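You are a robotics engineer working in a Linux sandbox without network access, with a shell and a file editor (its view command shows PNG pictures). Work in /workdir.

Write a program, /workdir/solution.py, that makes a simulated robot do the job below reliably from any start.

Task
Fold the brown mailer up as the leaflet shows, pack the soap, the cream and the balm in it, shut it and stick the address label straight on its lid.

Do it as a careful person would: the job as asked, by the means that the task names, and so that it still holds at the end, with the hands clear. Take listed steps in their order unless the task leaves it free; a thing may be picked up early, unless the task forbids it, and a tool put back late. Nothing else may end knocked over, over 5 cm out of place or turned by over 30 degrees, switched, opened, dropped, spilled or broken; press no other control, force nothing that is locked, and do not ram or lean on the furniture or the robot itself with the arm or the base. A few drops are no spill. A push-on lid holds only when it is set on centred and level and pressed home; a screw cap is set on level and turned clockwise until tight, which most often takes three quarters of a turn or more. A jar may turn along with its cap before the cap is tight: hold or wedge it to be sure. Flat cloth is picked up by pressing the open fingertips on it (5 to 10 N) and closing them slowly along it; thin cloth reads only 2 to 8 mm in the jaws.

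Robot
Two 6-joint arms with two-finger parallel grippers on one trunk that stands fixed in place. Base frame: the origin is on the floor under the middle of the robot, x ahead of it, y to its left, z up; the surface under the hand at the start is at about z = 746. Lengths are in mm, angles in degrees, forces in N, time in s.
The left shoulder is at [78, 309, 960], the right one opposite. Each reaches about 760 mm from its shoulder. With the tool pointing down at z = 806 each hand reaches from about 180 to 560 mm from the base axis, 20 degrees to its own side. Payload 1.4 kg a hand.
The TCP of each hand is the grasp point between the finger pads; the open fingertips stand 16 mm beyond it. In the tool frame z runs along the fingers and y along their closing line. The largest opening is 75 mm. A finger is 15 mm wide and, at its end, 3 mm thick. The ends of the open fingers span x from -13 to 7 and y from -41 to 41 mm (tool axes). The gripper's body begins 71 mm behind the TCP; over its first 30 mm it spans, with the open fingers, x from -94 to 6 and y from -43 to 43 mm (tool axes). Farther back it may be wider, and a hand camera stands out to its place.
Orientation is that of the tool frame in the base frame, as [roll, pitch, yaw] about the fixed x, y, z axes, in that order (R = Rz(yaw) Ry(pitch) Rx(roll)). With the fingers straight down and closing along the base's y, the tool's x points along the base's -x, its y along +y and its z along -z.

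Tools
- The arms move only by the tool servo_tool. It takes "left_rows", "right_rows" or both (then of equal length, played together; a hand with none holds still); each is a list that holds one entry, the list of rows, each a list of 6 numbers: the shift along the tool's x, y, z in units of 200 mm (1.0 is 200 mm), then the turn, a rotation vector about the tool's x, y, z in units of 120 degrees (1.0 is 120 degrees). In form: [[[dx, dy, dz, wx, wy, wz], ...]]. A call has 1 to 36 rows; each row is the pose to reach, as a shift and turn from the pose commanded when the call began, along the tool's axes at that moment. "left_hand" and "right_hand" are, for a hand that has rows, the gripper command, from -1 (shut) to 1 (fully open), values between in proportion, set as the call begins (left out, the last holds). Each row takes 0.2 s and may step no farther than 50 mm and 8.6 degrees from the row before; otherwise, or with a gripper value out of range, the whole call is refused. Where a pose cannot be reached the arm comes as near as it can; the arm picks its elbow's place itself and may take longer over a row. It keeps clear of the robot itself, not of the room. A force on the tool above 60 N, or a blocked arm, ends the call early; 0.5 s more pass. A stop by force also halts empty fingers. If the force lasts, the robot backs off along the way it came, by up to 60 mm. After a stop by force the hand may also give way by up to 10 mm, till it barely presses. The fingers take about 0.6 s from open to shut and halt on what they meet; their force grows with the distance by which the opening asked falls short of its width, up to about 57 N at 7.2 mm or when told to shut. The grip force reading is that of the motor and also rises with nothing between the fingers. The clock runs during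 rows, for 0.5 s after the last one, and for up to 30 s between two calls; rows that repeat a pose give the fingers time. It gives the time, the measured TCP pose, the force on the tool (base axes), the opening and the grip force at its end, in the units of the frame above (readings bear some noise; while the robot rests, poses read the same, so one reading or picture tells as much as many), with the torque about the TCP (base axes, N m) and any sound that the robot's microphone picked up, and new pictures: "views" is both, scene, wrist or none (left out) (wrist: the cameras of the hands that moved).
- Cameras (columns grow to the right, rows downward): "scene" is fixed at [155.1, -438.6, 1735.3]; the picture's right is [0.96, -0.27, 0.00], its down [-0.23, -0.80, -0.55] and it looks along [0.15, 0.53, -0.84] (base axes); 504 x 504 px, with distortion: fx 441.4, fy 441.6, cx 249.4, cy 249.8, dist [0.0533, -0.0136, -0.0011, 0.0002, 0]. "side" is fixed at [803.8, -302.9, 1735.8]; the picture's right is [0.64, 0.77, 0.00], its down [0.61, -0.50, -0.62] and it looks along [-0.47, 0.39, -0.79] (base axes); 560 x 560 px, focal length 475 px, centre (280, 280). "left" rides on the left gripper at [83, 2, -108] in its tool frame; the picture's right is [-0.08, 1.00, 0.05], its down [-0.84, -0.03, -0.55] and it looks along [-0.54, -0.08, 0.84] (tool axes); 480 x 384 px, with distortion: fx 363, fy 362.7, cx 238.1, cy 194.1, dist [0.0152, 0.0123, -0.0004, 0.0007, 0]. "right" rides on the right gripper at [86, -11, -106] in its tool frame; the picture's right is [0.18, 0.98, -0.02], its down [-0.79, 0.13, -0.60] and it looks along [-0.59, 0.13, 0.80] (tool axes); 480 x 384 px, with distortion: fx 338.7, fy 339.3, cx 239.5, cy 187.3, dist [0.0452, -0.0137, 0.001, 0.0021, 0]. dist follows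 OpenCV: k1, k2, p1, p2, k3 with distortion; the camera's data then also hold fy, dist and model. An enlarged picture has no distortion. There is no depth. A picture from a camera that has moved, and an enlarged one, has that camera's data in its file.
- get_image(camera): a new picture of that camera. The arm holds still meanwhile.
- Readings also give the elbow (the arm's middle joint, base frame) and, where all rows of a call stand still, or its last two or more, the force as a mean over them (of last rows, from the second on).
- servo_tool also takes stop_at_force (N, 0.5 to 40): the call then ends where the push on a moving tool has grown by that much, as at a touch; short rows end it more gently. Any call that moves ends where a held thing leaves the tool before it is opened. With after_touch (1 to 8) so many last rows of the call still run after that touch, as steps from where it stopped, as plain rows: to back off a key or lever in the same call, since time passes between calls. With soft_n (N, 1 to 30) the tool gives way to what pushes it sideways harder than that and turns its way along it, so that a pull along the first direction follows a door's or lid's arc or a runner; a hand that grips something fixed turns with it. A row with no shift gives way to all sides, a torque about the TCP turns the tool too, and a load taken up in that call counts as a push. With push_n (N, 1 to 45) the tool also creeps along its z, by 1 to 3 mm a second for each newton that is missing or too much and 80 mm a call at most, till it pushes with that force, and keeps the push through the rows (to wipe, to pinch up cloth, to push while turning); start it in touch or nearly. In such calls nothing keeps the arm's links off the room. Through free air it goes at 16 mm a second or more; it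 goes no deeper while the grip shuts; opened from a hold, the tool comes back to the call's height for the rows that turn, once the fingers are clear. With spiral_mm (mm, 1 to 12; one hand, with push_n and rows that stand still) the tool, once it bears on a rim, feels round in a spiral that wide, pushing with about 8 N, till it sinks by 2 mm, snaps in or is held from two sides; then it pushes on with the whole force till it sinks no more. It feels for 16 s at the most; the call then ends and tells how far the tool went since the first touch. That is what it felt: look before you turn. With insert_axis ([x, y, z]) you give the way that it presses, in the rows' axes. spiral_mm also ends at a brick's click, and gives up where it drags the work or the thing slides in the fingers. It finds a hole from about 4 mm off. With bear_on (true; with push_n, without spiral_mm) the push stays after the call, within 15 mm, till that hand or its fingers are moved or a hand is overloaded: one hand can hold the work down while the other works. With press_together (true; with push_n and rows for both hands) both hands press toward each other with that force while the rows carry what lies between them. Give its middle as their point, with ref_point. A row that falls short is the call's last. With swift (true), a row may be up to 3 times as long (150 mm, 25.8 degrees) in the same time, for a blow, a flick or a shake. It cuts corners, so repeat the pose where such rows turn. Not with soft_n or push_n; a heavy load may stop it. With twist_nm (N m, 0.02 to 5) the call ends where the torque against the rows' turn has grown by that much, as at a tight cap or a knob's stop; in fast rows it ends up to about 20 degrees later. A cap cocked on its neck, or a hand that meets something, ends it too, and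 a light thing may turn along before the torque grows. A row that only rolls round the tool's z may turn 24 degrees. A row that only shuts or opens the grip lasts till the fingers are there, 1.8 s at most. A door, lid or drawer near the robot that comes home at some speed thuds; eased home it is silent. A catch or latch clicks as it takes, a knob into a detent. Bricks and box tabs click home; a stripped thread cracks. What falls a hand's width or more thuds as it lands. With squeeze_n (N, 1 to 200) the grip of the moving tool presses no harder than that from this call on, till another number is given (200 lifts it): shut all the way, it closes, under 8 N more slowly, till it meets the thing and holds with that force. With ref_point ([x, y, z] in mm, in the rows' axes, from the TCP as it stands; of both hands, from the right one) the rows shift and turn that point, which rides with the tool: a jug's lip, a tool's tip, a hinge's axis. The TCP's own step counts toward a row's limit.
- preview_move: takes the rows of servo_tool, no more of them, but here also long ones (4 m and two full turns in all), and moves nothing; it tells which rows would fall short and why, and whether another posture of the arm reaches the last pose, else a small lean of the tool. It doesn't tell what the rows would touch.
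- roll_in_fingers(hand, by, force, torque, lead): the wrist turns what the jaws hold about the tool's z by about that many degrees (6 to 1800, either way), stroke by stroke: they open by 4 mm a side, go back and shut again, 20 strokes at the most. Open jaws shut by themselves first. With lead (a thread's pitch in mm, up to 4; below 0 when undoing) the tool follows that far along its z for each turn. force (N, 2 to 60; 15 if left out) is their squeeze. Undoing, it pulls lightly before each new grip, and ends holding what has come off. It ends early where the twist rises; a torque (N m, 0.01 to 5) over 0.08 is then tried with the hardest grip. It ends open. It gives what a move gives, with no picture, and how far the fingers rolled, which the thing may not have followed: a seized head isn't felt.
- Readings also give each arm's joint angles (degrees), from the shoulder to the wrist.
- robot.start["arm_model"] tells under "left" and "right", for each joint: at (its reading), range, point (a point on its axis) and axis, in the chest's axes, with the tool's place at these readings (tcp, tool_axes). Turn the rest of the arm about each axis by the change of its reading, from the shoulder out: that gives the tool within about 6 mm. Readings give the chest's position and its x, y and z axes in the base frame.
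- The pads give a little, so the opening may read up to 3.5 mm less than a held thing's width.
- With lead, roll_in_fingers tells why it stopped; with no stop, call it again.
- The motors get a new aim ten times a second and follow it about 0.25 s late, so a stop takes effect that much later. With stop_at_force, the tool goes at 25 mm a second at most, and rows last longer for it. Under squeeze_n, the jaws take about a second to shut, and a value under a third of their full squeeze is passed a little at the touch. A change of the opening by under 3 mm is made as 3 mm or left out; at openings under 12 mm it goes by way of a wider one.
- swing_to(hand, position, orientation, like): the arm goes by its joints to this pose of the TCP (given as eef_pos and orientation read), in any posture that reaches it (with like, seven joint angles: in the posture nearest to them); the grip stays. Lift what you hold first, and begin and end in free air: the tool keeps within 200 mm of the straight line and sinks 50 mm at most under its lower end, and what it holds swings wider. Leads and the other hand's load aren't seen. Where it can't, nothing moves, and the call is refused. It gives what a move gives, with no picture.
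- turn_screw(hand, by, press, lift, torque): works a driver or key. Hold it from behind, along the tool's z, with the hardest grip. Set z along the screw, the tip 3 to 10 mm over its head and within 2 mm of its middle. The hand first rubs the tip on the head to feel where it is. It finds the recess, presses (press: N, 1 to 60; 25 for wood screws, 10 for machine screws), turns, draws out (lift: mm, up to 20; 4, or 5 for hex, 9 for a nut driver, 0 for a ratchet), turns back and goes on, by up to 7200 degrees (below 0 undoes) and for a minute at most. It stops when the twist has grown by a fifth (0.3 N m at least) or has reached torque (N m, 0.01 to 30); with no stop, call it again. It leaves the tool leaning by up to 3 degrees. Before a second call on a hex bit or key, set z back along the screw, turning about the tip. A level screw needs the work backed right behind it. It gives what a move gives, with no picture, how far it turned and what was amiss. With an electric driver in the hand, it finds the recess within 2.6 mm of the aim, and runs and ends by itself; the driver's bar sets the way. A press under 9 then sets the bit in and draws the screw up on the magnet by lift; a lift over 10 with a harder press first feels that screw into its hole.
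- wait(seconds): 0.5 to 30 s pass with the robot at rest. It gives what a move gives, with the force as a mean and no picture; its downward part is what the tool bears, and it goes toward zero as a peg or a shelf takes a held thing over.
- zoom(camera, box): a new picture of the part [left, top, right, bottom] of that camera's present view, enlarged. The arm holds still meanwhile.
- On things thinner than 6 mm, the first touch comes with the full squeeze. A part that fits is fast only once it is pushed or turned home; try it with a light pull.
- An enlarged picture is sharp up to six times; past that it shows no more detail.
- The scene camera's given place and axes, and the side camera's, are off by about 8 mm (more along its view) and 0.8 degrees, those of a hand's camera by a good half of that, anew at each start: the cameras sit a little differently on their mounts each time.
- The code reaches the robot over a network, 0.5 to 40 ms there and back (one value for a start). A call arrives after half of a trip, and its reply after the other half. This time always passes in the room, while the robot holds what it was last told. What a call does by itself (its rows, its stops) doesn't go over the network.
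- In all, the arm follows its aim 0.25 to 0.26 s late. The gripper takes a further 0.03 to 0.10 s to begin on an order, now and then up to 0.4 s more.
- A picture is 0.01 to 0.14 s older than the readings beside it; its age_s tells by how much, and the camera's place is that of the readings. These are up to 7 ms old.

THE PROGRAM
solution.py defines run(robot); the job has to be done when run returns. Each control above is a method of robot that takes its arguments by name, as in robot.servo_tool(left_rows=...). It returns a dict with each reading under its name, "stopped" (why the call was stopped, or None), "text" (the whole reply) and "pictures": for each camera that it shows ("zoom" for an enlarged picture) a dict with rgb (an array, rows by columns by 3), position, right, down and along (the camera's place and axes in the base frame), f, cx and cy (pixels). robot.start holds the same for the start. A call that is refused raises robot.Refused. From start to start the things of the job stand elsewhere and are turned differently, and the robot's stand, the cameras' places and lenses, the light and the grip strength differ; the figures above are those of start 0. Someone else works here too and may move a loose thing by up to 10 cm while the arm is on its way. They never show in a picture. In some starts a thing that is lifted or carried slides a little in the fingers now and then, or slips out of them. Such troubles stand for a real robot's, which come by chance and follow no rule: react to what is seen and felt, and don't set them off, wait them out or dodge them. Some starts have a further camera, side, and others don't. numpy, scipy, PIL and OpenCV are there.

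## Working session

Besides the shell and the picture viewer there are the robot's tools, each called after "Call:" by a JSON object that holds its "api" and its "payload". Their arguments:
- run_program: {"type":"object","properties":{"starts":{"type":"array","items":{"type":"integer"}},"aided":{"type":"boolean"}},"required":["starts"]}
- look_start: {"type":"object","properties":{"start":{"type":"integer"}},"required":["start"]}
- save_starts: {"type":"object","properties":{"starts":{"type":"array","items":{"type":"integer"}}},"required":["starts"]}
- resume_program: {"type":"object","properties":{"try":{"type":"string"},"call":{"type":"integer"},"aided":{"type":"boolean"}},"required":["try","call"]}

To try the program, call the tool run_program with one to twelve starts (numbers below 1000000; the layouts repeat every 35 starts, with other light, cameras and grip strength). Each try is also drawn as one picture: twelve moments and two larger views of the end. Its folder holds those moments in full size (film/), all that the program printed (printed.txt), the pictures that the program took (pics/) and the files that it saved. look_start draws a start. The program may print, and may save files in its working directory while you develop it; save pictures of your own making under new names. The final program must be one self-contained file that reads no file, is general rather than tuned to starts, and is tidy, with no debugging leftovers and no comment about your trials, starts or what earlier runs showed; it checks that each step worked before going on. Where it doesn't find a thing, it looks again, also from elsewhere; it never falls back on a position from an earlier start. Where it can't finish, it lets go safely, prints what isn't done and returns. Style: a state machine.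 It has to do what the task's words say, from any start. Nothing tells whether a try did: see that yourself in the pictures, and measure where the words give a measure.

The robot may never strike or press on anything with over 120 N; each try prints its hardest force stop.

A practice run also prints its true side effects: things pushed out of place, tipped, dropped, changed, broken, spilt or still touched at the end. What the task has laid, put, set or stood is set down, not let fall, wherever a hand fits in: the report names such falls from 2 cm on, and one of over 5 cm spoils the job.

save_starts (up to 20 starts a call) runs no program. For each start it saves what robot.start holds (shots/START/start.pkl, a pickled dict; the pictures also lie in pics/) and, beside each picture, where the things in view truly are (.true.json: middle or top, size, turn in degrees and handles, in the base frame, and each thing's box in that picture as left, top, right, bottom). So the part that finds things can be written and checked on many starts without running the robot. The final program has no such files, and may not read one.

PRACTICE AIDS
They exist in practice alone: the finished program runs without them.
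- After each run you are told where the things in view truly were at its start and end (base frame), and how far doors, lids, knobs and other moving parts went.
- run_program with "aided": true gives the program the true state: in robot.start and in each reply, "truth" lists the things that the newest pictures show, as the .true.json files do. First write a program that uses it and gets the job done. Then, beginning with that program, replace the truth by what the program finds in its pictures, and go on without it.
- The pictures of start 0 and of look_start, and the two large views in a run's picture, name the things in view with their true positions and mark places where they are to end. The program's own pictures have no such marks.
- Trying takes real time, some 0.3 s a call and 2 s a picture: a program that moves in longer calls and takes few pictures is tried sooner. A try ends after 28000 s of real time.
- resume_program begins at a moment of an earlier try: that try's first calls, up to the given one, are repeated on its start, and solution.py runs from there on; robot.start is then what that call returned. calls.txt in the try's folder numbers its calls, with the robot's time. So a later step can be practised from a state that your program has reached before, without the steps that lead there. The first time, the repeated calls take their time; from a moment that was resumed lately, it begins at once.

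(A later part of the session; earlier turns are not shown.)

```bash
cd /workdir && python3 - <<'E'
import sys; sys.path.insert(0,'tools')
from ed import *
sub('tools/mock.py',"g['run'](R(N));","""g['Sighting'].__init__=lambda s,v,d:None
g['Estimate'].fit=lambda s:(setattr(s,'sound',True),s)[1]; g['Estimate'].share=g['Estimate'].merit=lambda s:0.9
g['run'](R(N));""")
sub('tools/looks.py',"        if 'look' not in e: continue","""        if 'look2' in e:
            k=e['look2']; out.append(dict(k,n=e['n'],extra=(0,0,0,k['state']),job=job,run=run,es=[x for x in L[max(0,i-60):i+1] if x['n']>=k['first'] and x['reply'].get('pictures')]))
            if k['place'] is None: out[-1]['place']=(k['got'] or [k['guess']])[0]
        if 'look' not in e: continue""")
sub('tools/vis.py',"def doubts_of(k):\n","def doubts_of(k):\n    if 'doubts' in k: return dict(k['doubts'])\n")
E
cat src/k_lid.py; tools/nn 072_start105 'CHECKPOINT lid' 16 250
```

```text
from j_pack import *  # DEV


# ---------------------------------------------------------------- the lid

SPRING = 0.64


class Closer(Packer):

    def on_wing(self, hand, lean, angle):
        s = SIGN[hand]
        rim = self.rim(hand + " wing", (LID_AT + 66, s * (WING_AT + 26)), 0, self.shape({hand + " wing": angle}))
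        return fork(rim, s, THICK, 90, -s * lean)

    def take_wing(self, hand, lean, angle):
        pose = self.on_wing(hand, lean, angle)
        self.go(hand, backed(pose, 50), 32, [pose])
        self.rig.grip(hand, 0)
        st(self, "wing gripped", hand)  # TRACE
        if not 1 < self.arms[hand].opening < 5:
            raise Failure("the wing is not in the fingers")

    def turn_wing(self, hand):
        """Grip the wing and turn it, so that its crease gives and the lid's does not."""
        wing = hand + " wing"
        now = self.angles.get(wing, 0.0)
        lean, end = self.choose(
            hand, [(abs(b - 45) / 100 + (150 - e) / 50, (b, e)) for b in range(35, 61, 5) for e in range(90, 151, 5)],
            [(lambda b, e, k=k: self.on_wing(hand, b, now + k * (e - now)), self.angles, 30 if k < 1 else THICK)
             for k in (0, 0.6, 1)], skip=[wing])
        rest = SPRING * (end - 11)
        self.take_wing(hand, lean, now)
        self.rig.line(hand, [self.on_wing(hand, lean, a) for a in np.linspace(now, end, 22)])
        st(self, "wing turned", hand)  # TRACE
        self.rig.call("wait", seconds=3)
        self.rig.line(hand, [self.on_wing(hand, lean, a) for a in np.linspace(end, rest, 10)])
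        self.rig.grip(hand, 26, 2)
        self.rig.line(hand, [backed(self.arms[hand].goal, 50)])
        st(self, "wing free", hand)  # TRACE
        self.angles[wing] = rest - 6

    def pinch_wing(self, hand, end=155):
        """One finger pushes the wing on round and pinches it toward the other, which backs the lid."""
        s, opening, inward = SIGN[hand], 38, 30
        crease = self.rim("lid", (LID_AT + 58, s * WING_AT), s * 90)

        def at(lean, out, opening=opening):
            return fork(crease, s, opening, 90, s * lean, out, -2 * (opening > 30))

        lean, = self.choose(hand, [(abs(b - 28) / 60, (b,)) for b in range(12, 37, 4)],
                            [(lambda b, k=k: at(b, k), self.angles, opening) for k in (45, -inward)], skip=[hand + " wing"])
        self.go(hand, at(lean, 50), opening, [at(lean, 18)])
        steps = (0, -15, -inward)
        self.guide(hand, [at(lean, k) for k in steps], [2.2 * crease[:3, :3] @ unit(vec(0, -opening, k)) for k in steps])
        narrow = inward * math.tan(math.radians(180 - end)) + THICK
        self.shove(hand, [at(lean, -inward, narrow)] * 3, [-3 * crease[:3, 1]] * 3, 40, narrow)
        st(self, "wing pinched", hand)  # TRACE
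        self.rig.call("wait", seconds=4)
        self.shove(hand, [at(lean, -inward), at(lean, 30)], [np.zeros(3)] * 2, 70, opening)
        st(self, "wing free", hand)  # TRACE
        self.angles[hand + " wing"] = 88

    def break_tuck(self, hand):
        """Grip the tuck and turn it square, so that its crease gives and the lid's does not."""
        s = SIGN[hand]

        def at(lean, v, angle):
            rim = self.rim("tuck", (TUCK_AT + 30, s * v), 0, self.shape({"tuck": angle, "lid": min(0, 22 - 0.4 * angle)}))
            return fork(rim, s, THICK, 90, -s * lean)

        now = self.angles.get("tuck", 0.0)
        *pick, end = self.choose(
            hand, [(abs(b - 50) / 200 + (100 - e) / 40, (b, v, e))
                   for b in range(20, 76, 5) for v in (15, 35, 55) for e in range(70, 101, 5)],
            [(lambda b, v, e, k=k: at(b, v, now + k * (e - now)), self.angles, 26 if k < 1 else THICK) for k in (0, 0.6, 1)],
            skip=["tuck"])
        rest = SPRING * (end - 11)
        self.go(hand, backed(at(*pick, now), 60), 30, [at(*pick, now)])
        self.rig.grip(hand, 0)
        st(self, "tuck gripped", hand)  # TRACE
        self.rig.line(hand, [at(*pick, a) for a in np.linspace(now, end, 14)], 50)
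        st(self, "tuck turned", hand)  # TRACE
        self.rig.call("wait", seconds=3)
        self.rig.line(hand, [at(*pick, a) for a in np.linspace(end, rest, 7)], 50)
        self.rig.grip(hand, 26, 2)
        self.rig.line(hand, [backed(at(*pick, rest), 60)])
        st(self, "tuck free", hand)  # TRACE
        self.angles["tuck"] = rest

    def shut_lid(self, hand):
        """Two fingertips take the corner between lid and tuck, which curls the tuck in, and swing it into the box.

        The tuck is bent no more than it must be: its spring against the front wall keeps the lid down.
        """
        s, mate, arm, opening = SIGN[hand], other(hand), self.arms[hand], 47
        ahead = self.place[:3, 0]

        def corner(lid):
            return self.rim("lid", (TUCK_AT, 0), 0, self.shape({"lid": lid}))

        def at(lean, tuck, lid, off=0.0):
            tilt = min(92 + lid, 112)
            along = min(47, (opening * math.sin(math.radians(tilt)) - 2) / math.sin(math.radians(tuck)))
            tip = polar(along, tuck) + polar(MID + off, tuck - 90) + (0, MID) + polar(opening, -tilt)
            tip += polar(6.2 * math.sin(math.radians(lean)), 90 - tilt)
            return fork(corner(lid), s, opening, tilt, -s * lean, *tip)

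        start = (self.angles["tuck"], self.angles.get("lid", 0.0), 14)
        lean, = self.choose(hand, [(b / 150, (b,)) for b in range(0, 51, 5)],
                            [(lambda b, k=k: at(b, *k), self.shape({"tuck": k[0], "lid": k[1]}), opening)
                             for k in (start, (110, 66))], False, ["tuck", "lid", "front"])
        self.go(hand, at(lean, *start), opening)
        self.guide(hand, [at(lean, a, 5) for a in (55, 66, 76)], [-0.4 * ahead - 1.8 * EZ, -2.2 * EZ, -2.6 * EZ])
        del self.holds[mate]
        self.rig.grip(mate, 20, 2)
        out = shifted(self.arms[mate].goal, 32 * EZ - 10 * ahead)
        self.rig.line(mate, [out, shifted(out, 10 * EZ - 60 * s * self.place[:3, 1])])
        self.angles.update(tuck=76, lid=5)
        clear, backstop = self.plan(mate, [self.behind("back", (106, -s * v), {}, off) for v, off in ((30, 12), (0, 0))])
        self.go(mate, clear, 0, [backstop], 40)
        origin, extra = self.place, np.zeros(3)

        def on_lid(lid, tilt):
            inward = 32 + 6.2 * math.sin(math.radians(lean)) * -math.sin(math.radians(tilt))
            return fork(corner(lid), s, opening, tilt, -s * lean, -inward, 6.2 * math.sin(math.radians(lean)) * math.cos(math.radians(tilt)))

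        def swing(pose, tuck, lid, on_tuck):
            shape = self.shape({"tuck": tuck, "lid": lid})
            on_face = (220 - on_tuck * (47 + 108 * math.cos(math.radians(tuck)))) / 80
            push = on_tuck * self.panel("tuck", shape)[:3, 2] + on_face * self.panel("lid", shape)[:3, 2] + extra
            path = through(arm.goal, [pose()], 40)
            pushes = np.linspace(arm.push, push, len(path) + 1)[1:]
            self.rig.play({hand: path, mate: [backstop]}, None,
                          {hand: pushes, mate: [-0.7 * max(p @ ahead, 0) * ahead for p in pushes]})
            self.place = shifted(origin, ((self.arms[mate].tip - apply(backstop, TIP)) @ ahead) * ahead)
            st(self, f"swing {tuck} {lid} {extra} {gap(origin, self.place)[0]:.1f}", hand)  # TRACE
            return np.clip(extra + 0.6 * arm.lag(pose()), -3.5, 3.5)

        for tuck, lid in ((88, 7), (97, 10), (100, 16), (100, 24), (101, 32), (105, 40), (110, 47), (113, 53), (113, 58), (113, 63)):
            extra = swing(lambda: at(lean, tuck, lid), tuck, lid, 4.2)
        for lid, tilt, on_tuck in ((67, 116, 3), (71, 126, 1), (76, 140, 0), (83, 158, 0)):
            extra = swing(lambda: on_lid(lid, tilt), 100, lid, on_tuck)
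        for lid, tilt, force in ((91, 172, 6), (93, 172, 12)):
            self.shove(hand, [on_lid(lid, tilt)] * 2, [-force * EZ] * 2, 40)
            st(self, "pressed", hand); note(self.rig.heard, tr("lid", "tuck flap"))  # TRACE
        self.angles.update({"lid": 90, "tuck": 90, "left wing": 90, "right wing": 90})
        self.rig.line(mate, [clear])
        self.rig.call("wait", seconds=15)
        self.lift_off(hand, 70)
        st(self, "off", hand); note(tr("lid", "tuck flap"))  # TRACE
448 == lid lid=1
450 guide [-1. -0.6 1.1] r at [38.1 0.2 199.5] err [6.4 0.2 -0.6] F [5. 1.9 1.9] w 46.8 lid=3 tuck flap=61
451 guide [-1.9 -0.8 1.5] r at [35.3 -0.1 195.2] err [7.6 -0.1 3.2] F [3.8 0.6 3.] w 46.8 tuck flap=67
452 guide [-2.5 -1.2 2.2] r at [30.5 -0.1 188.] err [4.1 -0.1 4.1] F [4.5 1.3 4.4] w 46.8 tuck flap=77
457 swing 88 7 [0. 0. 0.] 1.4 r at [17.6 1.7 175.7] err [-4.3 1.7 3.2] F [3.8 1.8 6.4] w 46.8 Ltop=78 box[394, 37, 747] yaw-21 lid=9 tuck flap=80
458 swing 97 10 [0.4 -0.6 0.5] 1.0 r at [18.3 0.8 165.7] err [-1.4 0.8 3.1] F [1.7 2.1 3.8] w 46.8 tuck flap=94
459 swing 100 16 [0.7 -0.3 -0.5] 0.8 r at [14.4 0.8 155.5] err [2.8 0.8 1.6] F [2.9 2.1 3.4] w 47.1 lid=12 tuck flap=106
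460 swing 100 24 [0.4 -0.5 -0.5] 0.4 r at [9.3 2.3 149.5] err [8.2 2.3 3.8] F [-0.3 -0.6 3.2] w 47.1 lid=16 tuck flap=110
461 swing 101 32 [-0.2 -0.5 -1.4] 0.5 r at [-1.1 4.1 139.5] err [8.7 4.1 3.] F [2.9 2.3 3.3] w 47.1 lid=25 tuck flap=113
462 swing 105 40 [-1.2 -1.3 -1.] 0.2 r at [-12.2 4.8 126.4] err [4.7 4.8 2.3] F [1.7 2. 2.9] w 47.1 box[393, 37, 747] yaw-20 lid=34
463 swing 110 47 [-1.5 -1.8 -1.3] 0.2 r at [-20.7 4. 113.7] err [0.4 4. 1.9] F [1.8 4.4 1.8] w 47.4 box[392, 36, 747] yaw-19 lid=44 tuck flap=115
464 swing 113 53 [-2.1 -2.8 -0.5] 0.7 r at [-24.9 -1.2 99.9] err [-0.8 -1.2 -1.8] F [1. 4.5 1.9] w 47.4 box[392, 33, 747] yaw-18 lid=52 tuck flap=116
465 !! {'stopped': 'stopped in row 2 (right hand): the held thing left the tool; the commanded pose is now the measured one'}
467 FAILURE a move of the right and left hand ended early ['state_lid', 'shut_lid', 'swing', 'play']
474 == lid box[398, 6, 747] yaw-8
476 took l at [-2.9 93.9 49.9] err [9.1 -1.1 7.9] F [-0. 0.7 3.] w 0.0 box[407, -12, 747] yaw-8 lid=29 tuck flap=69
```

```bash
cd /workdir && sed -n '/def play/,/def sweep/p' src/c_rig.py; grep -o "^\[[0-9]* \|CHECKPOINT [a-z ]*\|yaw-\?[0-9]*" runs/072_start105/notes.txt | tr '\n' ' ' | sed 's/\(\[[0-9]*  \)\+/\1/g' | tail -c 700; cat src/j_pack.py src/m_label.py
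```

```text
    def play(self, paths, grips=None, pushes=None, **options):
        """Run row poses for one or both hands, with a push of the fingertips for each row."""
        count = max(len(p) for p in paths.values())
        paths = {h: p + p[-1:] * (count - len(p)) for h, p in paths.items()}
        pushes = {h: list((pushes or {}).get(h, [np.zeros(3)])) for h in paths}
        pushes = {h: p + p[-1:] * (count - len(p)) for h, p in pushes.items()}
        first = 0
        for _ in range(count // 36 + 6):
            part = slice(first, min(first + 36, count))
            args = {h + "_rows": [self.arms[h].rows(p[part], pushes[h][part])] for h, p in paths.items()}
            for h, width in (grips or {}).items():
                args[h + "_hand"] = float(np.clip(width / 37.5 - 1, -1, 1))
            reply = self.call("servo_tool", **args, **options)
            stopped = reply["stopped"] or ""
            if "left the tool" in stopped and len(paths) == 1:
                # Card that springs away from the fingers counts as lost; whoever carries checks the grip.
                row = re.search(r"row (\d+)", stopped)
                first = min(first + int(row[1]), part.stop) - 1 if row else part.stop - 1
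                self.arms[next(iter(paths))].restart()
                continue
            if stopped or any("out of reach" in key for key in reply):
                for h in paths:
                    self.settle(h, reply)
                break
            for h in paths:
                if abs(self.arms[h].way[0]) == 1:
                    self.arms[h].slack = self.arms[h].way[0]
            first = part.stop
            if first == count:
                return
        raise Failure(f"a move of the {' and '.join(paths)} hand ended early")

    def settle(self, hand, reply):
        """After a call that ended early, command the hand to where it is."""
        self.arms[hand].restart()
        try:
            self.call("swing_to", hand=hand, position=list(reply[hand + "_eef_pos"]),
                      orientation=list(reply[hand + "_orientation"]))
        except self.robot.Refused:
            pass

    def line(self, hand, poses, speed=100, grip=None, push=(0, 0, 0), **options):
        path = through(self.arms[hand].goal, poses, speed)
        self.play({hand: path}, None if grip is None else {hand: grip}, {hand: [vec(*push)]}, **options)

    def press(self, hand, push, rows=3):
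        arm = self.arms[hand]
        self.play({hand: [arm.goal] * rows}, None, {hand: np.linspace(arm.push, push, rows + 1)[1:]})

    def grip(self, hand, width, rows=3, **options):
        self.play({hand: [self.arms[hand].goal] * rows}, {hand: width}, **options)

    def sweep(self, hand, a, b):
 yaw10 [251  CHECKPOINT ear right back  yaw-1 [253  yaw-2 [260  CHECKPOINT ear right front  [269  CHECKPOINT flap right  [276  yaw-2 [278  yaw-1 [279  yaw-2 [287  CHECKPOINT roll right  [294  yaw-1 [296  yaw-1 [297  yaw-1 [300  yaw-1 [302  yaw-1 [308  CHECKPOINT turn  yaw-1 [319  CHECKPOINT pack cream  yaw41 [333  CHECKPOINT pack balm  [342  yaw42 [347  CHECKPOINT pack soap  [365  CHECKPOINT face  [367  yaw41 [374  CHECKPOINT wing left  yaw0 [377  yaw0 [388  yaw0 [389  yaw-1 [390  yaw-1 [398  CHECKPOINT wing right  [414  yaw-2 [431  yaw-2 [436  CHECKPOINT tuck  [439  yaw-2 [448  CHECKPOINT lid  [457  yaw-21 [462  yaw-20 [463  yaw-19 [464  yaw-18 [474  CHECKPOINT lid  yaw-8 [476  yaw-8 [478  from i_sides import *  # DEV


# ---------------------------------------------------------------- the goods

GENTLE = 10
# Each lies across the box: how far back, and how the hand is rolled to clear the walls and the lid.
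BERTHS = {"cream": (14, -8), "balm": (-18, -1), "soap": (-4, -6)}


class Packer(SideFolder):

    def pick(self, name):
        """Take a carton across its width. Returns the hand's lean and the fingertips' height above its foot."""
        hand, arm = "left", self.arms["left"]
        carton = self.obstacles.pop(name)
        width, height = 2 * carton.half[1], 6
        opening = min(width + 18, 75)

        def at(flip, lean, roll):
            axes = rot(EX, roll) @ rot(EY, lean) @ leaning(0, 0, 0)
            return carton.place @ placed(0, 0, flip) @ tip_pose((0, 0, height - carton.half[2]), axes)

        options = [(abs(b - 20) / 60 + abs(r) / 15, (f, b, r))
                   for f in (0, 180) for b in range(5, 51, 5) for r in range(-24, 25, 6)]
        pick = self.choose(hand, options, [(at, self.angles, opening)])
        pose = at(*pick)
        above = self.within_reach(hand, shifted(backed(pose, 25), 15 * EZ))
        self.obstacles[name] = carton
        self.go(hand, above, opening, [pose], 40)
        self.rig.grip(hand, 0, 7, squeeze_n=GENTLE)
        st(self, "gripped " + name, hand); note(lab(name))  # TRACE
        if abs(arm.opening - width) > 8:
            raise Failure(f"the {name} is not in the fingers")
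        del self.obstacles[name]
        reach = carton.half[0] - carton.half[1]
        arm.load = [(*p, np.hypot(*carton.half[1:]) + 3)
                    for p in apply(inv(pose) @ carton.place, np.linspace(-reach * EX, reach * EX, 4))]
        self.rig.line(hand, [above], 60)
        return pick[1], height

    def pack(self, name, floor):
        hand, arm = "left", self.arms["left"]
        lean, height = self.pick(name)
        u, roll = BERTHS[name]
        pose = self.place @ placed(u, 0, 90) @ tip_pose((0, 0, floor + height), rot(EX, roll) @ rot(EY, lean) @ leaning(0, 0, 0))
        above = shifted(pose, (HEIGHT + 30 - floor) * (EZ + math.tan(math.radians(roll)) * self.place[:3, 0]))
        self.go(hand, above)
        st(self, "above", hand); note(lab(name))  # TRACE
        self.shove(hand, [shifted(pose, 10 * EZ), pose, pose, pose], [-k * EZ for k in (0, 0, 2, 2)], 50)
        st(self, "down", hand); note(lab(name))  # TRACE
        arm.load = []
        self.packed.append(name)
        self.rig.grip(hand, arm.opening + 7, 3, squeeze_n=200)
        self.rig.line(hand, [above], 80)
        st(self, "out", hand); note(lab(name))  # TRACE
from k_lid import *  # DEV


# ---------------------------------------------------------------- the label

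DROOP = 14.0


class Labeller(Closer):

    def at_feeder(self, way, lean, tilt, opening, out, up):
        """Tool pose with the lower fingertip so far beyond and above the label's free end."""
        return fork(self.label.place @ placed(-self.label.half[0], 0, 90), way, opening, tilt, lean, out, up)

    def at_lid(self, way, lean, tilt, out, up, opening=0.0, place=None):
        """Tool pose with the lower fingertip so far before and above the place of the label's far end."""
        place = self.place if place is None else place
        return fork(place @ placed(self.label.half[0], 0, 90, HEIGHT + 2), way, opening, tilt, lean, out, up)

    def plan_label(self):
        """A grip that is within reach at the feeder and over the lid, and the turn of the box that it takes."""
        grips = [(w, b) for w in (1, -1) for b in range(-50, 51, 10)]
        tilts, turns = np.arange(40, 71, 5), (0, 15, 30, 45)

        def best_tilt(*stages):
            strain = np.max([self.strain("right", [at(*g, t) for g in grips for t in tilts], self.angles, 28, PANELS, False)
                             for at in stages], 0).reshape(len(grips), -1)
            cost = strain ** 2 + 5 * (strain > 0.9) + np.abs(tilts - 60) / 40
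            return cost.min(1), tilts[cost.argmin(1)]

        take, take_tilts = best_tilt(*(lambda *g, k=k: self.at_feeder(*g, 28, *k) for k in ((10, -11), (-45, 90))))
        lays = [best_tilt(*(lambda *g, k=k: self.at_lid(*g, *k, 0, self.place @ placed(0, 0, turn))
                            for k in ((75, 90), (97, 18), (124, 20)))) for turn in turns]
        cost = np.array([take + lay + 2.5 * (turn > 0) + turn / 100 for (lay, _), turn in zip(lays, turns)])
        i, j = np.unravel_index(cost.argmin(), cost.shape)
        note("label plan", grips[j], take_tilts[j], lays[i][1][j], turns[i], cost.min())  # TRACE
        if cost.min() > 8:
            raise Failure("the label is out of the right hand's reach")
        return grips[j], take_tilts[j], lays[i][1][j], turns[i]

    def take_label(self, grip, tilt):
        """Lift the free end on the lower finger, pinch it and peel the label off. Returns its length beyond the fingers."""
        hand, opening = "right", 28
        self.go(hand, self.at_feeder(*grip, tilt, opening, 10, -11), opening,
                [self.at_feeder(*grip, tilt, opening, *k) for k in ((-8, -11), (-9, 3))], 40)
        self.rig.grip(hand, 0, 4)
        st(self, "label pinched", hand)  # TRACE
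        tip = vec(-9, 3) + polar(opening / 2, 180 - tilt)
        self.rig.line(hand, [self.at_feeder(*grip, tilt, 0, *(tip + k)) for k in ((-29, 71), (-35, 110))], 40)
        return 2 * self.label.half[0] + tip[0] + 0.2 * tip[1]

    def lay_label(self, grip, tilt, length):
        """Set the far end on the lid's back edge and lower the rest along the lid."""
        slope = 90 - tilt + DROOP * math.cos(math.radians(100 - tilt))
        touch = polar(length, slope) + (1, 0)
        above = self.at_lid(*grip, tilt, *(touch + (0, 40)))
        sheet = [(self.label.half[0] - k * touch[0], v, HEIGHT + 42 + k * touch[1]) for k in (0, 0.5, 1) for v in (-32, 0, 32)]
        self.arms["right"].load = [(*p, 14) for p in apply(inv(above) @ self.place, sheet)]
        self.go("right", above)
        self.arms["right"].load = []
        st(self, "over lid", "right"); note(lab())  # TRACE
        self.rig.line("right", [self.at_lid(*grip, tilt, *k) for k in (touch + (0, 8), touch - (0, 6))], 25)
        st(self, "touched", "right"); note(lab())  # TRACE
        self.rig.line("right", [self.at_lid(*grip, tilt, *k) for k in ((length - 9, 34), (length - 3, 18))], 30)
        st(self, "laid", "right"); note(lab())  # TRACE

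    def on_top(self, u, v):
        return self.behind("lid", (LID_AT + DEPTH - u, v), {})

    def dab(self, places):
        """Press the label on with both left fingertips, at each of these places along it."""
        opening = 46
        stops = [self.on_top(u, 0) for u in places]
        turns = np.array([leaning(h, t, s) for h in range(0, 181, 30) for t in range(0, 36, 7) for s in (0, 160, 180, 200)])
        poses = self.plan("left", stops, opening=opening, turns=turns)
        self.go("left", shifted(poses[0], 25 * EZ), opening)
        for pose in poses:
            self.shove("left", [shifted(self.arms["left"].goal, 5 * EZ), shifted(pose, 7 * EZ)] + [pose] * 3,
                       [-k * EZ for k in (0, 0, 0, 5, 9)], 50)

    def stick_label(self):
        del self.obstacles["label"]
        grip, take_tilt, lay_tilt, turn = self.plan_label()
        if turn:
            self.slide(vec(DEPTH + 11, 70, 50), 14 * EX, [self.place @ placed(0, 0, turn)])
            self.park("left")
            self.look("right", "lid")
        length = self.take_label(grip, take_tilt)
        self.lay_label(grip, lay_tilt, length)
        shots(self, apply(self.place, (0, 0, 60)))  # TRACE
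        pin, = self.plan("left", [self.on_top(44, 14)], lambda t: 2 * t[:, 2, 2] + t[:, 0, 0] / 2)
        self.go("left", shifted(pin, 20 * EZ), 0, [pin], 40)
        self.rig.press("left", -7 * EZ)
        self.rig.play({"right": [self.at_lid(*grip, lay_tilt, length - 3, 17, w) for w in (8, 20, 20)]}, {"right": 20})
        self.rig.line("right", [self.at_lid(*grip, lay_tilt, length + out, up, 20) for out, up in ((10, 14), (28, 14))], 25)
        st(self, "released", "right"); note(lab()); shots(self, apply(self.place, (0, 0, 60)))  # TRACE
        self.lift_off("left")
        for hand in HANDS:
            self.park(hand)
        self.dab(np.linspace(48, -48, 8))
        self.lift_off("left")
        self.park("left")
```

```bash
cd /workdir && python3 - <<'E'
import sys; sys.path.insert(0,'tools')
from data import *
L=load('072_start105')
P=[e for e in L if e['n']==449][0]['place']
for e in L:
    if 449<=e['n']<=458:
        t=[x for x in e['reply'].get('truth',[]) if x['name']=='brown mailer']
        print(e['n'],t and (t[0]['centre'][:2],t[0]['yaw']+90),*['%s at %s goal %s w %.0f F %s'%(h[0],apply(inv(P)@e['pose'][h],TIP).round(),apply(inv(P)@e['goal'][h],TIP).round(),e['q'][h][2],np.round(e['reply'][h+'_contact_force'])) for h in ['left']],lean_of(inv(P)@e['goal']['left']))
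E
sed -n 453,457p runs/072_start105/calls.txt | cut -c1-150
```

```text
449 ([386.0, 11.0], -2.0) l at [-16.  95.  39.] goal [-13.  98.  42.] w 9 F [-1. -2.  4.] -179/44/-179
450 ([386.0, 11.0], -2.0) l at [-16.  95.  39.] goal [-13.  98.  42.] w 9 F [ 0. -0.  6.] -179/44/-179
451 ([386.0, 11.0], -2.0) l at [-16.  95.  39.] goal [-13.  98.  42.] w 9 F [1. 0. 6.] -179/44/-179
452 ([386.0, 11.0], -2.0) l at [-16.  95.  39.] goal [-13.  98.  42.] w 9 F [ 0. -2.  6.] -179/44/-179
453 ([387.0, 11.0], -3.0) l at [-13. 100.  41.] goal [-13.  98.  42.] w 20 F [-0. -0. -2.] -179/44/-179
454 ([380.0, 46.0], -8.0) l at [-24. 157.  85.] goal [-23. 158.  84.] w 20 F [ 3. -3.  0.] -179/44/-179
455 ([395.0, 38.0], -21.0) l at [79. 29. 53.] goal [76. 30. 51.] w 20 F [2. 0. 1.] 69/55/144
456 ([394.0, 37.0], -21.0) l at [65.  0. 51.] goal [64.  0. 51.] w 0 F [-6.  2.  1.] 69/55/144
457 ([394.0, 37.0], -21.0) l at [66. -0. 51.] goal [64.  0. 51.] w 0 F [ 4. -0. -1.] 69/55/144
458 ([394.0, 37.0], -21.0) l at [65. -0. 51.] goal [64.  0. 51.] w 0 F [ 3. -0.  1.] 69/55/144
453 778.7 s servo_tool
454 780.5 s servo_tool
455 787.0 s servo_tool
456 789.4 s servo_tool
457 790.3 s servo_tool
```

```bash
cd /workdir && tools/nn 072_start117 'CHECKPOINT roll' 19 190; echo; tools/nn 072_start105 'CHECKPOINT roll' 12 190;  tools/nn 072_start105 'CHECKPOINT roll right' 12 190
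```

```text
229 == roll left Rback ear=-18
231 lid l at [68.2 69.4 117.5] err [-1.7 -0.6 -2.] F [3.6 -0.1 -0.5] w 0.0 back=87
233 lid l at [103.2 70.2 111.2] err [-0.5 0.2 -0.6] F [-7.4 -0.1 0.6] w 0.0 
238 look [-0.5 1.2 -0.] {}
240 over l at [15.6 91.1 36.5] err [-12.4 7.2 -13.1] F [-0.5 -0.6 4.9] w 61.9 Linner=29 Louter=90 Ltop=99
241 pinch l at [23.8 75.3 36.1] err [-4.2 1.3 -4.6] F [-1.6 1. 2.4] w 51.9 Lback ear=94 Linner=27 box[436, -74, 748] yaw4
242 pinch l at [25.6 82.8 31.8] err [-2.4 0.9 1.1] F [0.8 -1.2 3.9] w 33.7 Lfront ear=95 Linner=47 box[436, -74, 748] yaw3
243 pinch l at [26.4 89. 30.1] err [-1.6 -0.8 6.1] F [-4.1 2.6 7.8] w 22.3 Linner=64 Ltop=96 box[436, -75, 748] yaw3
244 shut l at [29.3 89.4 30.6] err [1.3 -5.9 12.9] F [-4.1 4.2 7.9] w 18.9 Linner=78 Ltop=86 box[438, -75, 748] yaw3
245 open l at [30.2 88.1 29.7] err [2.2 -7.2 12.] F [-2.2 1. 4.6] w 23.8 Lback ear=90 Lfront ear=89 Linner=70 Louter=89 Ltop=91 box[438, -75, 748] yaw2
246 shut l at [30.7 89.3 29.3] err [2.7 -6. 11.7] F [-4.4 3.7 7.1] w 18.4 Linner=83 Ltop=83 box[438, -76, 748] yaw2
247 open l at [32. 89.4 24.2] err [4. -5.9 6.5] F [-2.3 1. 3.3] w 24.8 Linner=74 Ltop=89 box[438, -75, 748] yaw2
248 shut l at [31.5 89.7 24.] err [3.5 -5.6 6.3] F [-3.9 3.9 5.9] w 18.4 Linner=88 Ltop=79 box[438, -75, 748] yaw3
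249 open l at [31.6 88.8 23.9] err [3.6 -6.5 6.2] F [-0.7 -0.2 1.8] w 24.3 Linner=82 Ltop=82 box[437, -75, 748] yaw3
250 shut l at [31.4 90.1 23.9] err [3.4 -5.2 6.3] F [-3.7 3.8 5.6] w 16.3 Lfront ear=91 Linner=95 Ltop=75
251 open l at [31.5 90.3 22.6] err [3.5 -5. 4.9] F [-0.8 0.4 2.2] w 24.3 Lfront ear=89 Linner=86 Ltop=80
252 FAILURE the tabs of the left wall did not click home ['state_roll', 'roll_flap']
266 == roll left Rfront ear=-9 box[437, -73, 748] yaw3
268 took r at [-57.9 -40.7 40.1] err [-1.4 1.3 -0.1] F [0.3 0.2 0.8] w 2.4 Linner=99 Rfront ear=-7 box[435, -74, 748] yaw3

221 == roll left 
223 lid l at [67.2 70.8 118.5] err [-1.8 0.8 -1.] F [5.4 1. -1.] w 0.0 back=88 box[421, 78, 747] yaw20
225 lid l at [97. 69.6 113.] err [-1.8 -0.4 -0.5] F [-3.4 -0.1 0.3] w 0.0 
231 look [6.5 1. -0.5] {front: 83}
233 over l at [23.7 86.6 44.5] err [-4.3 2.7 -5.2] F [-1. -1.8 4.3] w 61.7 Lfront ear=97 Linner=34 Louter=90 Ltop=81 back=86 box[420, 97, 747] yaw10 front=83
234 pinch l at [26.8 74.3 39.9] err [-1.2 0.3 -0.9] F [-1.8 1. 2.3] w 51.8 Lfront ear=90 Linner=38 Louter=88 Ltop=86
235 pinch l at [28.4 81.4 32.4] err [0.4 -0.4 1.8] F [-1.9 0.4 2.3] w 36.3 Linner=58
236 pinch l at [28.8 89.1 29.4] err [0.8 -0.7 5.4] F [-6. -0.6 8.3] w 19.2 Lfront ear=92 Linner=82 Louter=90 Ltop=84
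237 shut l at [30.6 93.4 29.7] err [2.6 -1.9 7.7] F [-3. -0.7 5.4] w 8.4 Lback ear=90 Lfront ear=90 Linner=109 Ltop=71 box[421, 96, 747] yaw10
239 !! {'heard': 'click, click'}
239 press l at [26.7 93. 15.8] err [-1.3 -2.3 -2.2] F [-0.6 -0.8 15.9] w 9.3 Linner=100 Ltop=80 box[420, 96, 747] yaw10
239 click, click
287 == roll right 
292 look [-1.2 0.9 -0.8] {}
294 over r at [25.6 -87.1 45.1] err [-2.4 -3.2 -4.6] F [0.4 0.2 3.7] w 62.0 Rinner=16 Router=90 Rtop=96 box[383, 124, 747] yaw-1
295 pinch r at [28. -74.9 40.6] err [-0. -0.9 -0.1] F [-0.9 -0.9 2.7] w 52.1 Rback ear=92 Rfront ear=92 Rinner=24 Router=89 Rtop=98
296 pinch r at [29.9 -82.9 33.2] err [1.9 -1.1 2.6] F [-0.6 1.2 2.4] w 36.9 Rback ear=91 Rinner=45 box[383, 125, 747] yaw-1
297 pinch r at [29.5 -87.7 28.6] err [1.5 2.1 4.6] F [-2.2 0.5 4.5] w 21.7 Rfront ear=90 Rinner=67 Rtop=95 box[384, 126, 747] yaw-1
298 shut r at [30.1 -89.3 29.9] err [2.1 6. 8.] F [-1.1 -1.1 2.1] w 17.1 Rinner=87 Rtop=81
299 open r at [30.1 -87.9 30.] err [2.1 7.4 8.] F [-1. -0.4 1.] w 23.9 Rinner=80 Rtop=82
300 shut r at [30.7 -92.8 29.7] err [2.7 2.5 7.7] F [-0.3 0.9 0.4] w 8.4 Rinner=111 Rtop=69 box[385, 126, 747] yaw-1
302 !! {'heard': 'click, click'}
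302 press r at [25.7 -97.8 12.8] err [-2.3 -2.5 -5.2] F [-0.6 -0.3 20.8] w 9.3 Rinner=93 Rtop=87 box[384, 126, 747] yaw-1
302 click, click
```

```bash
cd /workdir && export OMP_NUM_THREADS=1 OPENBLAS_NUM_THREADS=1; cp -r src src_072; python3 - <<'E'
import sys; sys.path.insert(0,'tools')
from ed import *
sub('c_rig','''            if "left the tool" in stopped and len(paths) == 1:''','''            if "left the tool" in stopped:''')
sub('c_rig','''                self.arms[next(iter(paths))].restart()
''','''                for h in paths:
                    self.arms[h].restart() if len(paths) == 1 or f"({h} hand)" in stopped else self.settle(h, reply)
''')
between('i_sides','''        self.go(hand, over(lean, *steps[0]), wide)''',None,'''        if outer + roll < 180:
            self.go(hand, over(lean, *steps[0]), wide)
            self.shove(hand, [over(lean, *k) for k in steps[1:]],
                       [crease[:3, :3] @ vec(0, *polar(1 + k[1] / 40, k[0] + k[1] + 90)) for k in steps[1:]], 45)
        else:
            self.go(hand, shifted(astride(lean, 75, 85, 6), 28 * crease[:3, 1]), 75, [shifted(astride(lean, 75, 45, 6), 22 * crease[:3, 1])])
        st(self, "over", hand)  # TRACE
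        self.holds[hand] = "side"
        for opening, height, tilt in ((52, 38, 6), (36, 30, 2), (20, 24, 0)):
            self.shove(hand, [astride(lean, opening, height, tilt)] * 2, [-1.5 * EZ] * 2, 50, opening)
        self.angles.update({f"{hand} {part}": 90.0 for part in ("outer", "top", "inner", "front ear", "back ear")})
        arm, palm = self.arms[hand], 66 - 79 * math.cos(math.radians(lean)) + 6.5 * math.sin(math.radians(lean))
        for force in (14, 18, 22, 26, 26, 26, 26):
            self.rig.play({hand: [astride(lean, 9, palm + 8, 0)] * 5}, {hand: 0}, squeeze_n=200)
            st(self, "shut", hand)  # TRACE
            if arm.opening > 12:
                # The tabs scrape on the bottom: rolling the shut hand outward lifts the inner wall.
                self.rig.line(hand, [astride(lean, 14, palm + 12, 9)] * 3)
                st(self, "sheared", hand)  # TRACE
            if arm.opening < 12 and self.rig.heard.count("click") < 2:
                # The tabs stand on the bottom: with a slack grip the palm presses them into their slots.
                self.rig.play({hand: [astride(lean, 9, palm + 4, 0)] * 3}, {hand: 0}, squeeze_n=9)
                self.shove(hand, [astride(lean, 9, palm, 0)] * 4, [-force * EZ] * 4, 30)
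                st(self, "press", hand)  # TRACE
            if self.rig.heard.count("click") > 1:
                break
            self.rig.grip(hand, 26, squeeze_n=200)
        if "click" not in self.rig.heard:
            self.angles.update({f"{hand} outer": 80, f"{hand} top": 75, f"{hand} inner": 55})
            raise Failure(f"the tabs of the {hand} wall did not click home")
        self.rig.play({hand: [astride(lean, 9, palm + 4, 0)] * 3}, {hand: 0}, {hand: [-6 * EZ]}, squeeze_n=200)
        self.rig.heard = ""
        self.walls.append(hand)
        self.angles.update(front=89.5, back=89.5)
        self.follow(other(hand))
        self.grasp = inv(self.place) @ arm.pose
''')
between('k_lid','''        start = (self.angles["tuck"], self.angles.get("lid", 0.0), 14)''','''        origin, extra''','''        def on_lid(lid, tilt):
            inward = 32 + 6.2 * math.sin(math.radians(lean)) * -math.sin(math.radians(tilt))
            return fork(corner(lid), s, opening, tilt, -s * lean, -inward, 6.2 * math.sin(math.radians(lean)) * math.cos(math.radians(tilt)))

        bent, ajar = self.angles["tuck"], self.angles["lid"]
        tucked = ajar > 66 and bent > 70
        start = (110, 66) if tucked else (bent, ajar, 14)
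        lean, = self.choose(hand, [(b / 150, (b,)) for b in range(0, 51, 5)],
                            [(lambda b, k=k: at(b, *k), self.shape({"tuck": k[0], "lid": k[1]}), opening)
                             for k in (start, (110, 66))], False, ["tuck", "lid", "front"])
        if tucked:
            self.go(hand, shifted(on_lid(ajar, 140), 15 * EZ), opening)
        else:
            self.go(hand, at(lean, *start), opening)
            self.guide(hand, [at(lean, max(a, bent), ajar + 4) for a in (55, 66, 76)], [-0.4 * ahead - 1.8 * EZ, -2.2 * EZ, -2.6 * EZ])
            self.angles.update(tuck=max(76, bent), lid=ajar + 4)
        if self.holds.pop(mate, None):
            self.rig.grip(mate, 24, 2)
            out = shifted(self.arms[mate].goal, 36 * EZ - 14 * ahead)
            self.rig.line(mate, [out] * 4 + [shifted(out, 14 * EZ - 60 * s * self.place[:3, 1])], push=EZ)
            st(self, "left the wall", mate)  # TRACE
        clear, backstop = self.plan(mate, [self.behind("back", (106, -s * v), {}, off) for v, off in ((30, 12), (0, 0))])
        self.go(mate, clear, 0, [backstop], 40)
''')
between('k_lid','''        origin, extra''','''        def swing''','''        origin, extra = self.place, np.zeros(3)

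''')
sub('k_lid','''            extra = swing(lambda: at(lean, tuck, lid), tuck, lid, 4.2)
''','''            lid = max(lid, ajar + 5)
            if not tucked:
                extra = swing(lambda: at(lean, tuck, lid), tuck, lid, 4.2)
''')
sub('k_lid','''            extra = swing(lambda: on_lid(lid, tilt), 100, lid, on_tuck)
''','''            if lid > ajar:
                extra = swing(lambda: on_lid(lid, tilt), 100, lid, on_tuck)
''')
sub('k_lid','''            self.place = shifted(origin, ((''','''            self.angles.update(tuck=SPRING * (tuck - 11), lid=max(ajar, SPRING * (lid - 11)))
            self.place = shifted(origin, ((''')
sub('k_lid','self.angles.get(wing, 0.0)','self.angles[wing]'); sub('k_lid','self.angles.get("tuck", 0.0)','self.angles["tuck"]')
sub('k_lid','''        st(self, "tuck gripped", hand)  # TRACE
''','''        st(self, "tuck gripped", hand)  # TRACE
        if not 1 < self.arms[hand].opening < 5:
            raise Failure("the tuck is not in the fingers")
''')
sub('h_walls','self.angles.get(ear, 0.0)','self.angles[ear]'); sub('f_moves','self.angles.get("bottom" if u > -DEPTH else "front", 0)','self.angles["bottom" if u > -DEPTH else "front"]')
sub('h_walls','''            self.angles.update(bottom=22, front=0)
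            self.look(''','''            self.angles.update(bottom=min(self.angles["front"] - 5, 22), front=0)
            self.look(''')
sub('e_survey','''        views = []
        for x, y, z, heading''','''        views, arm.sights = [], []
        for x, y, z, heading''')

sub('n_job','TRIES = 4','TRIES = 6')
between('n_job','''            self.visits[self.state] += 1''','''    def crowding''','''            self.visits[self.state] += 1
            try:
                if self.shaken and self.state != ("survey",):
                    self.look(HANDS[self.visits[self.state] % 2], "back", "lid")
                self.state = getattr(self, "state_" + self.state[0])(*self.state[1:])
            except (Failure, self.rig.robot.Refused) as trouble:
                print(f"{' '.join(self.state)}: {trouble}")
                if failed(self, trouble): return  # TRACE
                self.let_go()
        self.let_go()
        print("The mailer is packed, shut and labelled." if self.state == ("done",) else
              f"Not done: the step '{' '.join(self.state)}' and all that follows it.")

    def let_go(self):
        """Free both hands and draw them back."""
        for hand in sorted(HANDS, key=lambda h: h in self.holds):
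            arm = self.arms[hand]
            arm.load = []
            for step in (lambda: self.release(hand), lambda: self.rig.grip(hand, max(arm.opening + 8, 26), squeeze_n=200),
                         lambda: self.park(hand)):
                try:
                    step()
                except (Failure, self.rig.robot.Refused) as trouble:
                    print(f"letting go: {trouble}")
        self.angles.update(bottom=0.0, front=self.angles["front"] + self.angles["bottom"])
        self.shaken = True

''')
sub('n_job','''        self.calibrate("right")
        self.find_label(self.beside("right"))
        self.park("right")
        self.calibrate("left")
''','''        self.calibrate("right")
        self.check_blank()
        self.find_label(self.beside("right"))
        self.park("right")
        self.calibrate("left")
        self.check_blank()
''')
sub('n_job','''        self.find_board()
        return "align",
''','''        self.find_board()
        self.shaken = False
        self.look("left", "left inner", "lid")
        return "align",
''')
sub('g_sight','''    def seek_mailer(self):''','''    def check_blank(self):
        """The blank must have lain still while it served as the cameras' measure."""
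        seen = Estimate(self.place, self.angles, dict.fromkeys(PANELS, 0), self.overviews(apply(self.place, 1.1 * cut_edges({})[0])))
        if seen.fit().share() < 0.55 or steps_between(self.place, seen.place, 3, 1.5) > 1:
            raise Failure("the blank has been moved")

    def seek_mailer(self):''')
between('n_job','    def state_align','    def state_turn','''    def state_align(self):
        goal, attempt = self.folding_place(), self.visits[self.state] - 1
        if steps_between(self.place, goal, 7 + 3 * attempt, 2.5 + attempt / 2) == 1:
            return "tip",
        # The fingers take the diagonal that turns the blank best, or the other one if that has not worked.
        ahead = (1 if heading_of(self.place) > 0 else -1) * (-1) ** (attempt in (2, 4))
        self.slide(vec(ahead * (DEPTH + 8), EAR_END + 3, 0), vec(ahead * 9, 16, 0), self.way_to(goal))
        self.park("right")
        self.look("left", "left inner", "lid")
        return self.state

    def state_tip(self):
        if self.angles["bottom"] > 8 or self.angles["front"] > 15:
            return "prop",
        if steps_between(self.place, self.folding_place(), 24, 5.5) > 1:
            self.let_go()
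            del self.visits["align",]
            return "align",
        self.tip_up()
        self.look("left", "lid", "left wing")
        return ("prop",) if self.angles["bottom"] > 8 else self.state

    def state_prop(self):
        if self.angles["back"] > 30:
            return "back",
        if self.angles["bottom"] + self.angles["front"] < 8:
            return "tip",
        self.raise_back()
        self.look("right", "lid", "right inner")
        return self.state

    def state_back(self):
        if self.angles["back"] > 80:
            return "front",
        self.hold_flap()
        self.set_back()
        self.look("left", "back", "left back ear", "left front ear")
        return self.state

    def state_front(self):
        if self.angles["front"] > 75:
            return "ear", "left", "back"
        self.hold_flap()
        self.set_front()
        self.look("left", "back", "left back ear", "left front ear")
        return self.state

    def state_ear(self, side, wall):
        if self.angles[f"{side} {wall} ear"] > 88 - self.visits[self.state]:
            return ("ear", side, "front") if wall == "back" else ("flap", side)
        self.hold_flap() if side == "left" else self.take_side("left")
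        self.fold_ear(side, wall)
        self.look(side, "back", side + " back ear", side + " front ear", side + " outer")
        return self.state

    def steady(self, side):
        """The other hand grips the box while this side's flap is folded."""
        if self.holds.get(other(side)) not in ("front", "side"):
            self.take_front("right", [{"back": 88}]) if side == "left" else self.take_side("left")
            self.look(side, "back", side + " top", side + " inner")

    def state_flap(self, side):
        if self.angles[side + " outer"] > 20:
            return "roll", side
        self.steady(side)
        self.raise_flap(side)
        self.look(side, "back", side + " top", side + " inner")
        return self.state

    def state_roll(self, side):
        if side in self.walls:
            return ("swap",) if side == "left" else ("turn",)
        self.steady(side)
        leaning_back, askew = self.angles["back"] < 82, heading_of(self.place) > 8
        if leaning_back:
            self.square_back(side)
        if askew:
            self.carry(other(side), placed(max(self.place[0, 3], 405), self.place[1, 3] + 15, 0))
        if leaning_back or askew:
            self.look(side, "back", side + " top", side + " inner")
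        self.roll_flap(side)
        self.release(other(side))
        self.park(other(side))
        return self.state

    def state_swap(self):
        self.take_side("left")
        self.carry("left", self.box_place(340, 0, -60, min(self.place[1, 3] + 120, 150)))
        self.look("right", "back", "right back ear", "right front ear")
        return "ear", "right", "back"

''')
between('n_job','    def state_face','    def state_label','''    def state_face(self):
        self.take_side("right")
        self.carry("right", self.box_place(175, 0, -40, 60))
        self.look("left", "lid", "left wing")
        return "wing", "left"

    def state_wing(self, side):
        wing = side + " wing"
        if self.angles[wing] > 84 - self.visits[self.state]:
            return ("wing", "right") if side == "left" else ("tuck",)
        self.take_side(other(side))
        if side in self.holds:
            self.release(side)
            self.park(side)
        if side == "right" and self.visits[self.state] == 1:
            self.carry("left", self.box_place(210, 0, 25, 60))
            self.look(side, "lid", wing)
        self.turn_wing(side) if self.angles[wing] < 35 else self.pinch_wing(side)
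        self.look(side, "lid", wing, "tuck")
        return self.state

    def state_tuck(self):
        if self.angles["tuck"] > 28:
            return "lid",
        self.take_side("left")
        self.break_tuck("right")
        self.look("right", "lid", "tuck")
        return self.state

    def state_lid(self):
        if self.angles["lid"] + self.angles["back"] > 177:
            return "label",
        if self.angles["tuck"] < 58 and self.angles["lid"] < 10:
            self.take_side("left")
        self.shut_lid("right")
        self.park("left")
        self.look("right", "lid")
        return self.state

''')
sub('z_dev',"    job.__dict__.setdefault('holds', {})\n","    for k, v in dict(seen_place=job.place, seen_angles=dict(job.angles), shaken=False, walls=[s for s in HANDS if job.angles.get(s + ' inner', 0) > 70]).items(): job.__dict__.setdefault(k, v)\n")
E
python3 tools/build.py exp/job.py && python3 tools/mock.py 31 | grep -i "fail\|error\|wall \|CHECKPOINT" | cut -c1-60 | sed 's/.*CHECKPOINT//;s/TRUE//' | tr '\n' ';'; python3 tools/build.py exp/job.py runs/072_start117/ck_229.pkl
```

```text
 survey  ; align  ; align  ; tip  ; prop  ; prop  ; back  ; back  ; front  ; front  ; ear left back  ; ear left back  ; ear left front  ; ear left front  ; flap left  ; flap left  ; roll left  ; roll left  ; swap  ; ear right back  ; ear right back  ; ear right front  ; ear right front  ; flap right  ; flap right  ; roll right  ; roll right  ; turn  ; pack cream  ; pack balm  ; pack soap  ; face  ; wing left  ; wing left  ; wing left  ; wing right  ; wing right  ; wing right  ; tuck  ; tuck  ; lid  ;[293 567s] left the wall l at [-26.  154.9  92. ] err [0. 0.; lid  ; label  ;[370 695s] wall 29 cpu 29;
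```

```bash
cd /workdir && python3 - <<'E'
import sys; sys.path.insert(0,'tools')
from ed import *
sub('z_dev',"""    checkpoint(job, ' '.join(job.state))
""","""    if DEV.get('state') != job.state or job.shaken: checkpoint(job, ' '.join(job.state))
    DEV['state'] = job.state
""")
E
python3 tools/build.py exp/job.py runs/072_start117/ck_229.pkl
```

```text
(no output)
```

Call:
{"api": "resume_program", "payload": {"try": "072_start117", "call": 229, "aided": true}}

```text
start 117: the program ran to its end; ended at 386 s after 0 calls; force stops 0; side effects: order front is still touched; order right front ear is still touched; picture: runs/073_start117/film.png
truly, at the start (base frame, mm): brown mailer middle [456.0, -34.0, 748.0], turned -69.0 degrees; soap middle [529.0, 409.0, 762.0], turned 45.0 degrees; brown mailer inside top [459.0, -32.0, 749.0], turned -69.0 degrees; cream middle [531.0, 306.0, 761.0], turned 13.0 degrees; balm middle [562.0, 228.0, 762.0], turned 23.0 degrees; address label middle [506.0, -427.0, 822.0], turned -80.0 degrees; brown mailer front wall middle [374.0, -65.0, 748.0], turned to 0.0 degrees (shut 90.0, open 0.0); brown mailer right front ear middle [417.0, -176.0, 748.0], turned to -0.0 degrees (shut 90.0, open 0.0); brown mailer left front ear middle [332.0, 48.0, 748.0], turned to -0.0 degrees (shut 90.0, open 0.0); brown mailer right outer wall middle [501.0, -155.0, 748.0], turned to -0.0 degrees (shut 90.0, open 0.0); brown mailer right wall top middle [514.0, -188.0, 748.0], turned to 0.0 degrees (shut 90.0, open 0.0); brown mailer left outer wall middle [410.0, 88.0, 748.0], turned to -0.0 degrees (shut 90.0, open 0.0); brown mailer right inner wall middle [526.0, -220.0, 748.0], turned to 0.0 degrees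 (shut 90.0, open 0.0); brown mailer back wall middle [538.0, -3.0, 748.0], turned to -0.0 degrees (shut 90.0, open 0.0); brown mailer left wall top middle [397.0, 121.0, 748.0], turned to 0.0 degrees (shut 90.0, open 0.0); brown mailer right back ear middle [579.0, -115.0, 748.0], turned to 0.0 degrees (shut 90.0, open 0.0)
truly, at the end (base frame, mm): brown mailer middle [436.0, -74.0, 748.0], turned -87.0 degrees; soap middle [529.0, 409.0, 762.0], turned 45.0 degrees; brown mailer inside top [440.0, -74.0, 749.0], turned -87.0 degrees; cream middle [531.0, 306.0, 761.0], turned 13.0 degrees; balm middle [562.0, 228.0, 762.0], turned 23.0 degrees; address label middle [506.0, -427.0, 822.0], turned -80.0 degrees; brown mailer front wall middle [379.0, -78.0, 779.0], turned to 89.8 degrees (shut 90.0, open 0.0); brown mailer right front ear middle [383.0, -198.0, 778.0], turned to -7.0 degrees (shut 90.0, open 0.0); brown mailer right outer wall middle [444.0, -204.0, 748.0], turned to 0.8 degrees (shut 90.0, open 0.0); brown mailer back wall middle [500.0, -71.0, 779.0], turned to 75.1 degrees (shut 90.0, open 0.0); brown mailer right wall top middle [446.0, -239.0, 749.0], turned to 1.3 degrees (shut 90.0, open 0.0); brown mailer left inner wall middle [426.0, 84.0, 824.0], turned to 6.0 degrees (shut 90.0, open 0.0); brown mailer left front ear middle [399.0, 16.0, 778.0], turned to 96.5 degrees (shut 90.0, open 0.0); brown mailer right back ear middle [514.0, -189.0, 775.0], turned to -17.5 degrees (shut 90.0, open 0.0); brown mailer lid middle [522.0, -69.0, 862.0], turned to 0.6 degrees (shut 90.0, open 0.0); brown mailer right lid wing middle [529.0, -179.0, 862.0], turned to 0.0 degrees (shut 90.0, open 0.0)
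truly, parts that move: brown mailer front wall turns from 90 (shut) to 0 (open) degrees: 0 at the start, 0 to 148.9 on the way, 89.8 at the end; brown mailer right front ear turns from 90 (shut) to 0 (open) degrees: -0 at the start, -28.6 to 0.8 on the way, -7 at the end; brown mailer left front ear turns from 90 (shut) to 0 (open) degrees: -0 at the start, -28.6 to 162.3 on the way, 96.5 at the end; brown mailer right outer wall turns from 90 (shut) to 0 (open) degrees: -0 at the start, -0 to 3.6 on the way, 0.8 at the end; brown mailer right wall top turns from 90 (shut) to 0 (open) degrees: 0 at the start, 0 to 1.5 on the way, 1.3 at the end; brown mailer left outer wall turns from 90 (shut) to 0 (open) degrees: -0 at the start, -0 to 90.6 on the way, 37.3 at the end; brown mailer right inner wall turns from 90 (shut) to 0 (open) degrees: 0 at the start, -0.1 to 0 on the way, -0.1 at the end; brown mailer back wall turns from 90 (shut) to 0 (open) degrees: -0 at the start, -0.4 to 151.5 on the way, 75.1 at the end
```

```bash
cd /workdir && cat runs/073_start117/notes.txt | cut -c1-500; cat runs/073_start117/printed.txt | tail -3
```

```text
[229 0s] Traceback (most recent call last): | main(robot) | DEV['patience']=1; job=revive(Job,robot); job.run() | while self.state != ("done",) and self.visits[self.state] < self.TRIES: | KeyError: ('roll', 'left')
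[229 0s] wall 0 cpu 1
```

```bash
cd /workdir && python3 - <<'E'
import sys; sys.path.insert(0,'tools')
from ed import *
sub('z_dev',"job.rig.robot = robot; job.arms = job.rig.arms\n","job.rig.robot = robot; job.arms = job.rig.arms; job.visits = Counter(job.visits)\n")
E
cat tools/bm; python3 tools/build.py exp/job.py runs/072_start117/ck_229.pkl
```

```text
#!/bin/sh
# build + mock: tools/bm exp runs/../ck.pkl [start]
cd /workdir; python3 tools/build.py exp/$1.py ${2:+runs/$2} && timeout 200 python3 tools/mock.py ${3:-31} | cut -c1-440 | grep -v " at \[\|^ *[~^]*$" | tail -${4:-14}
```

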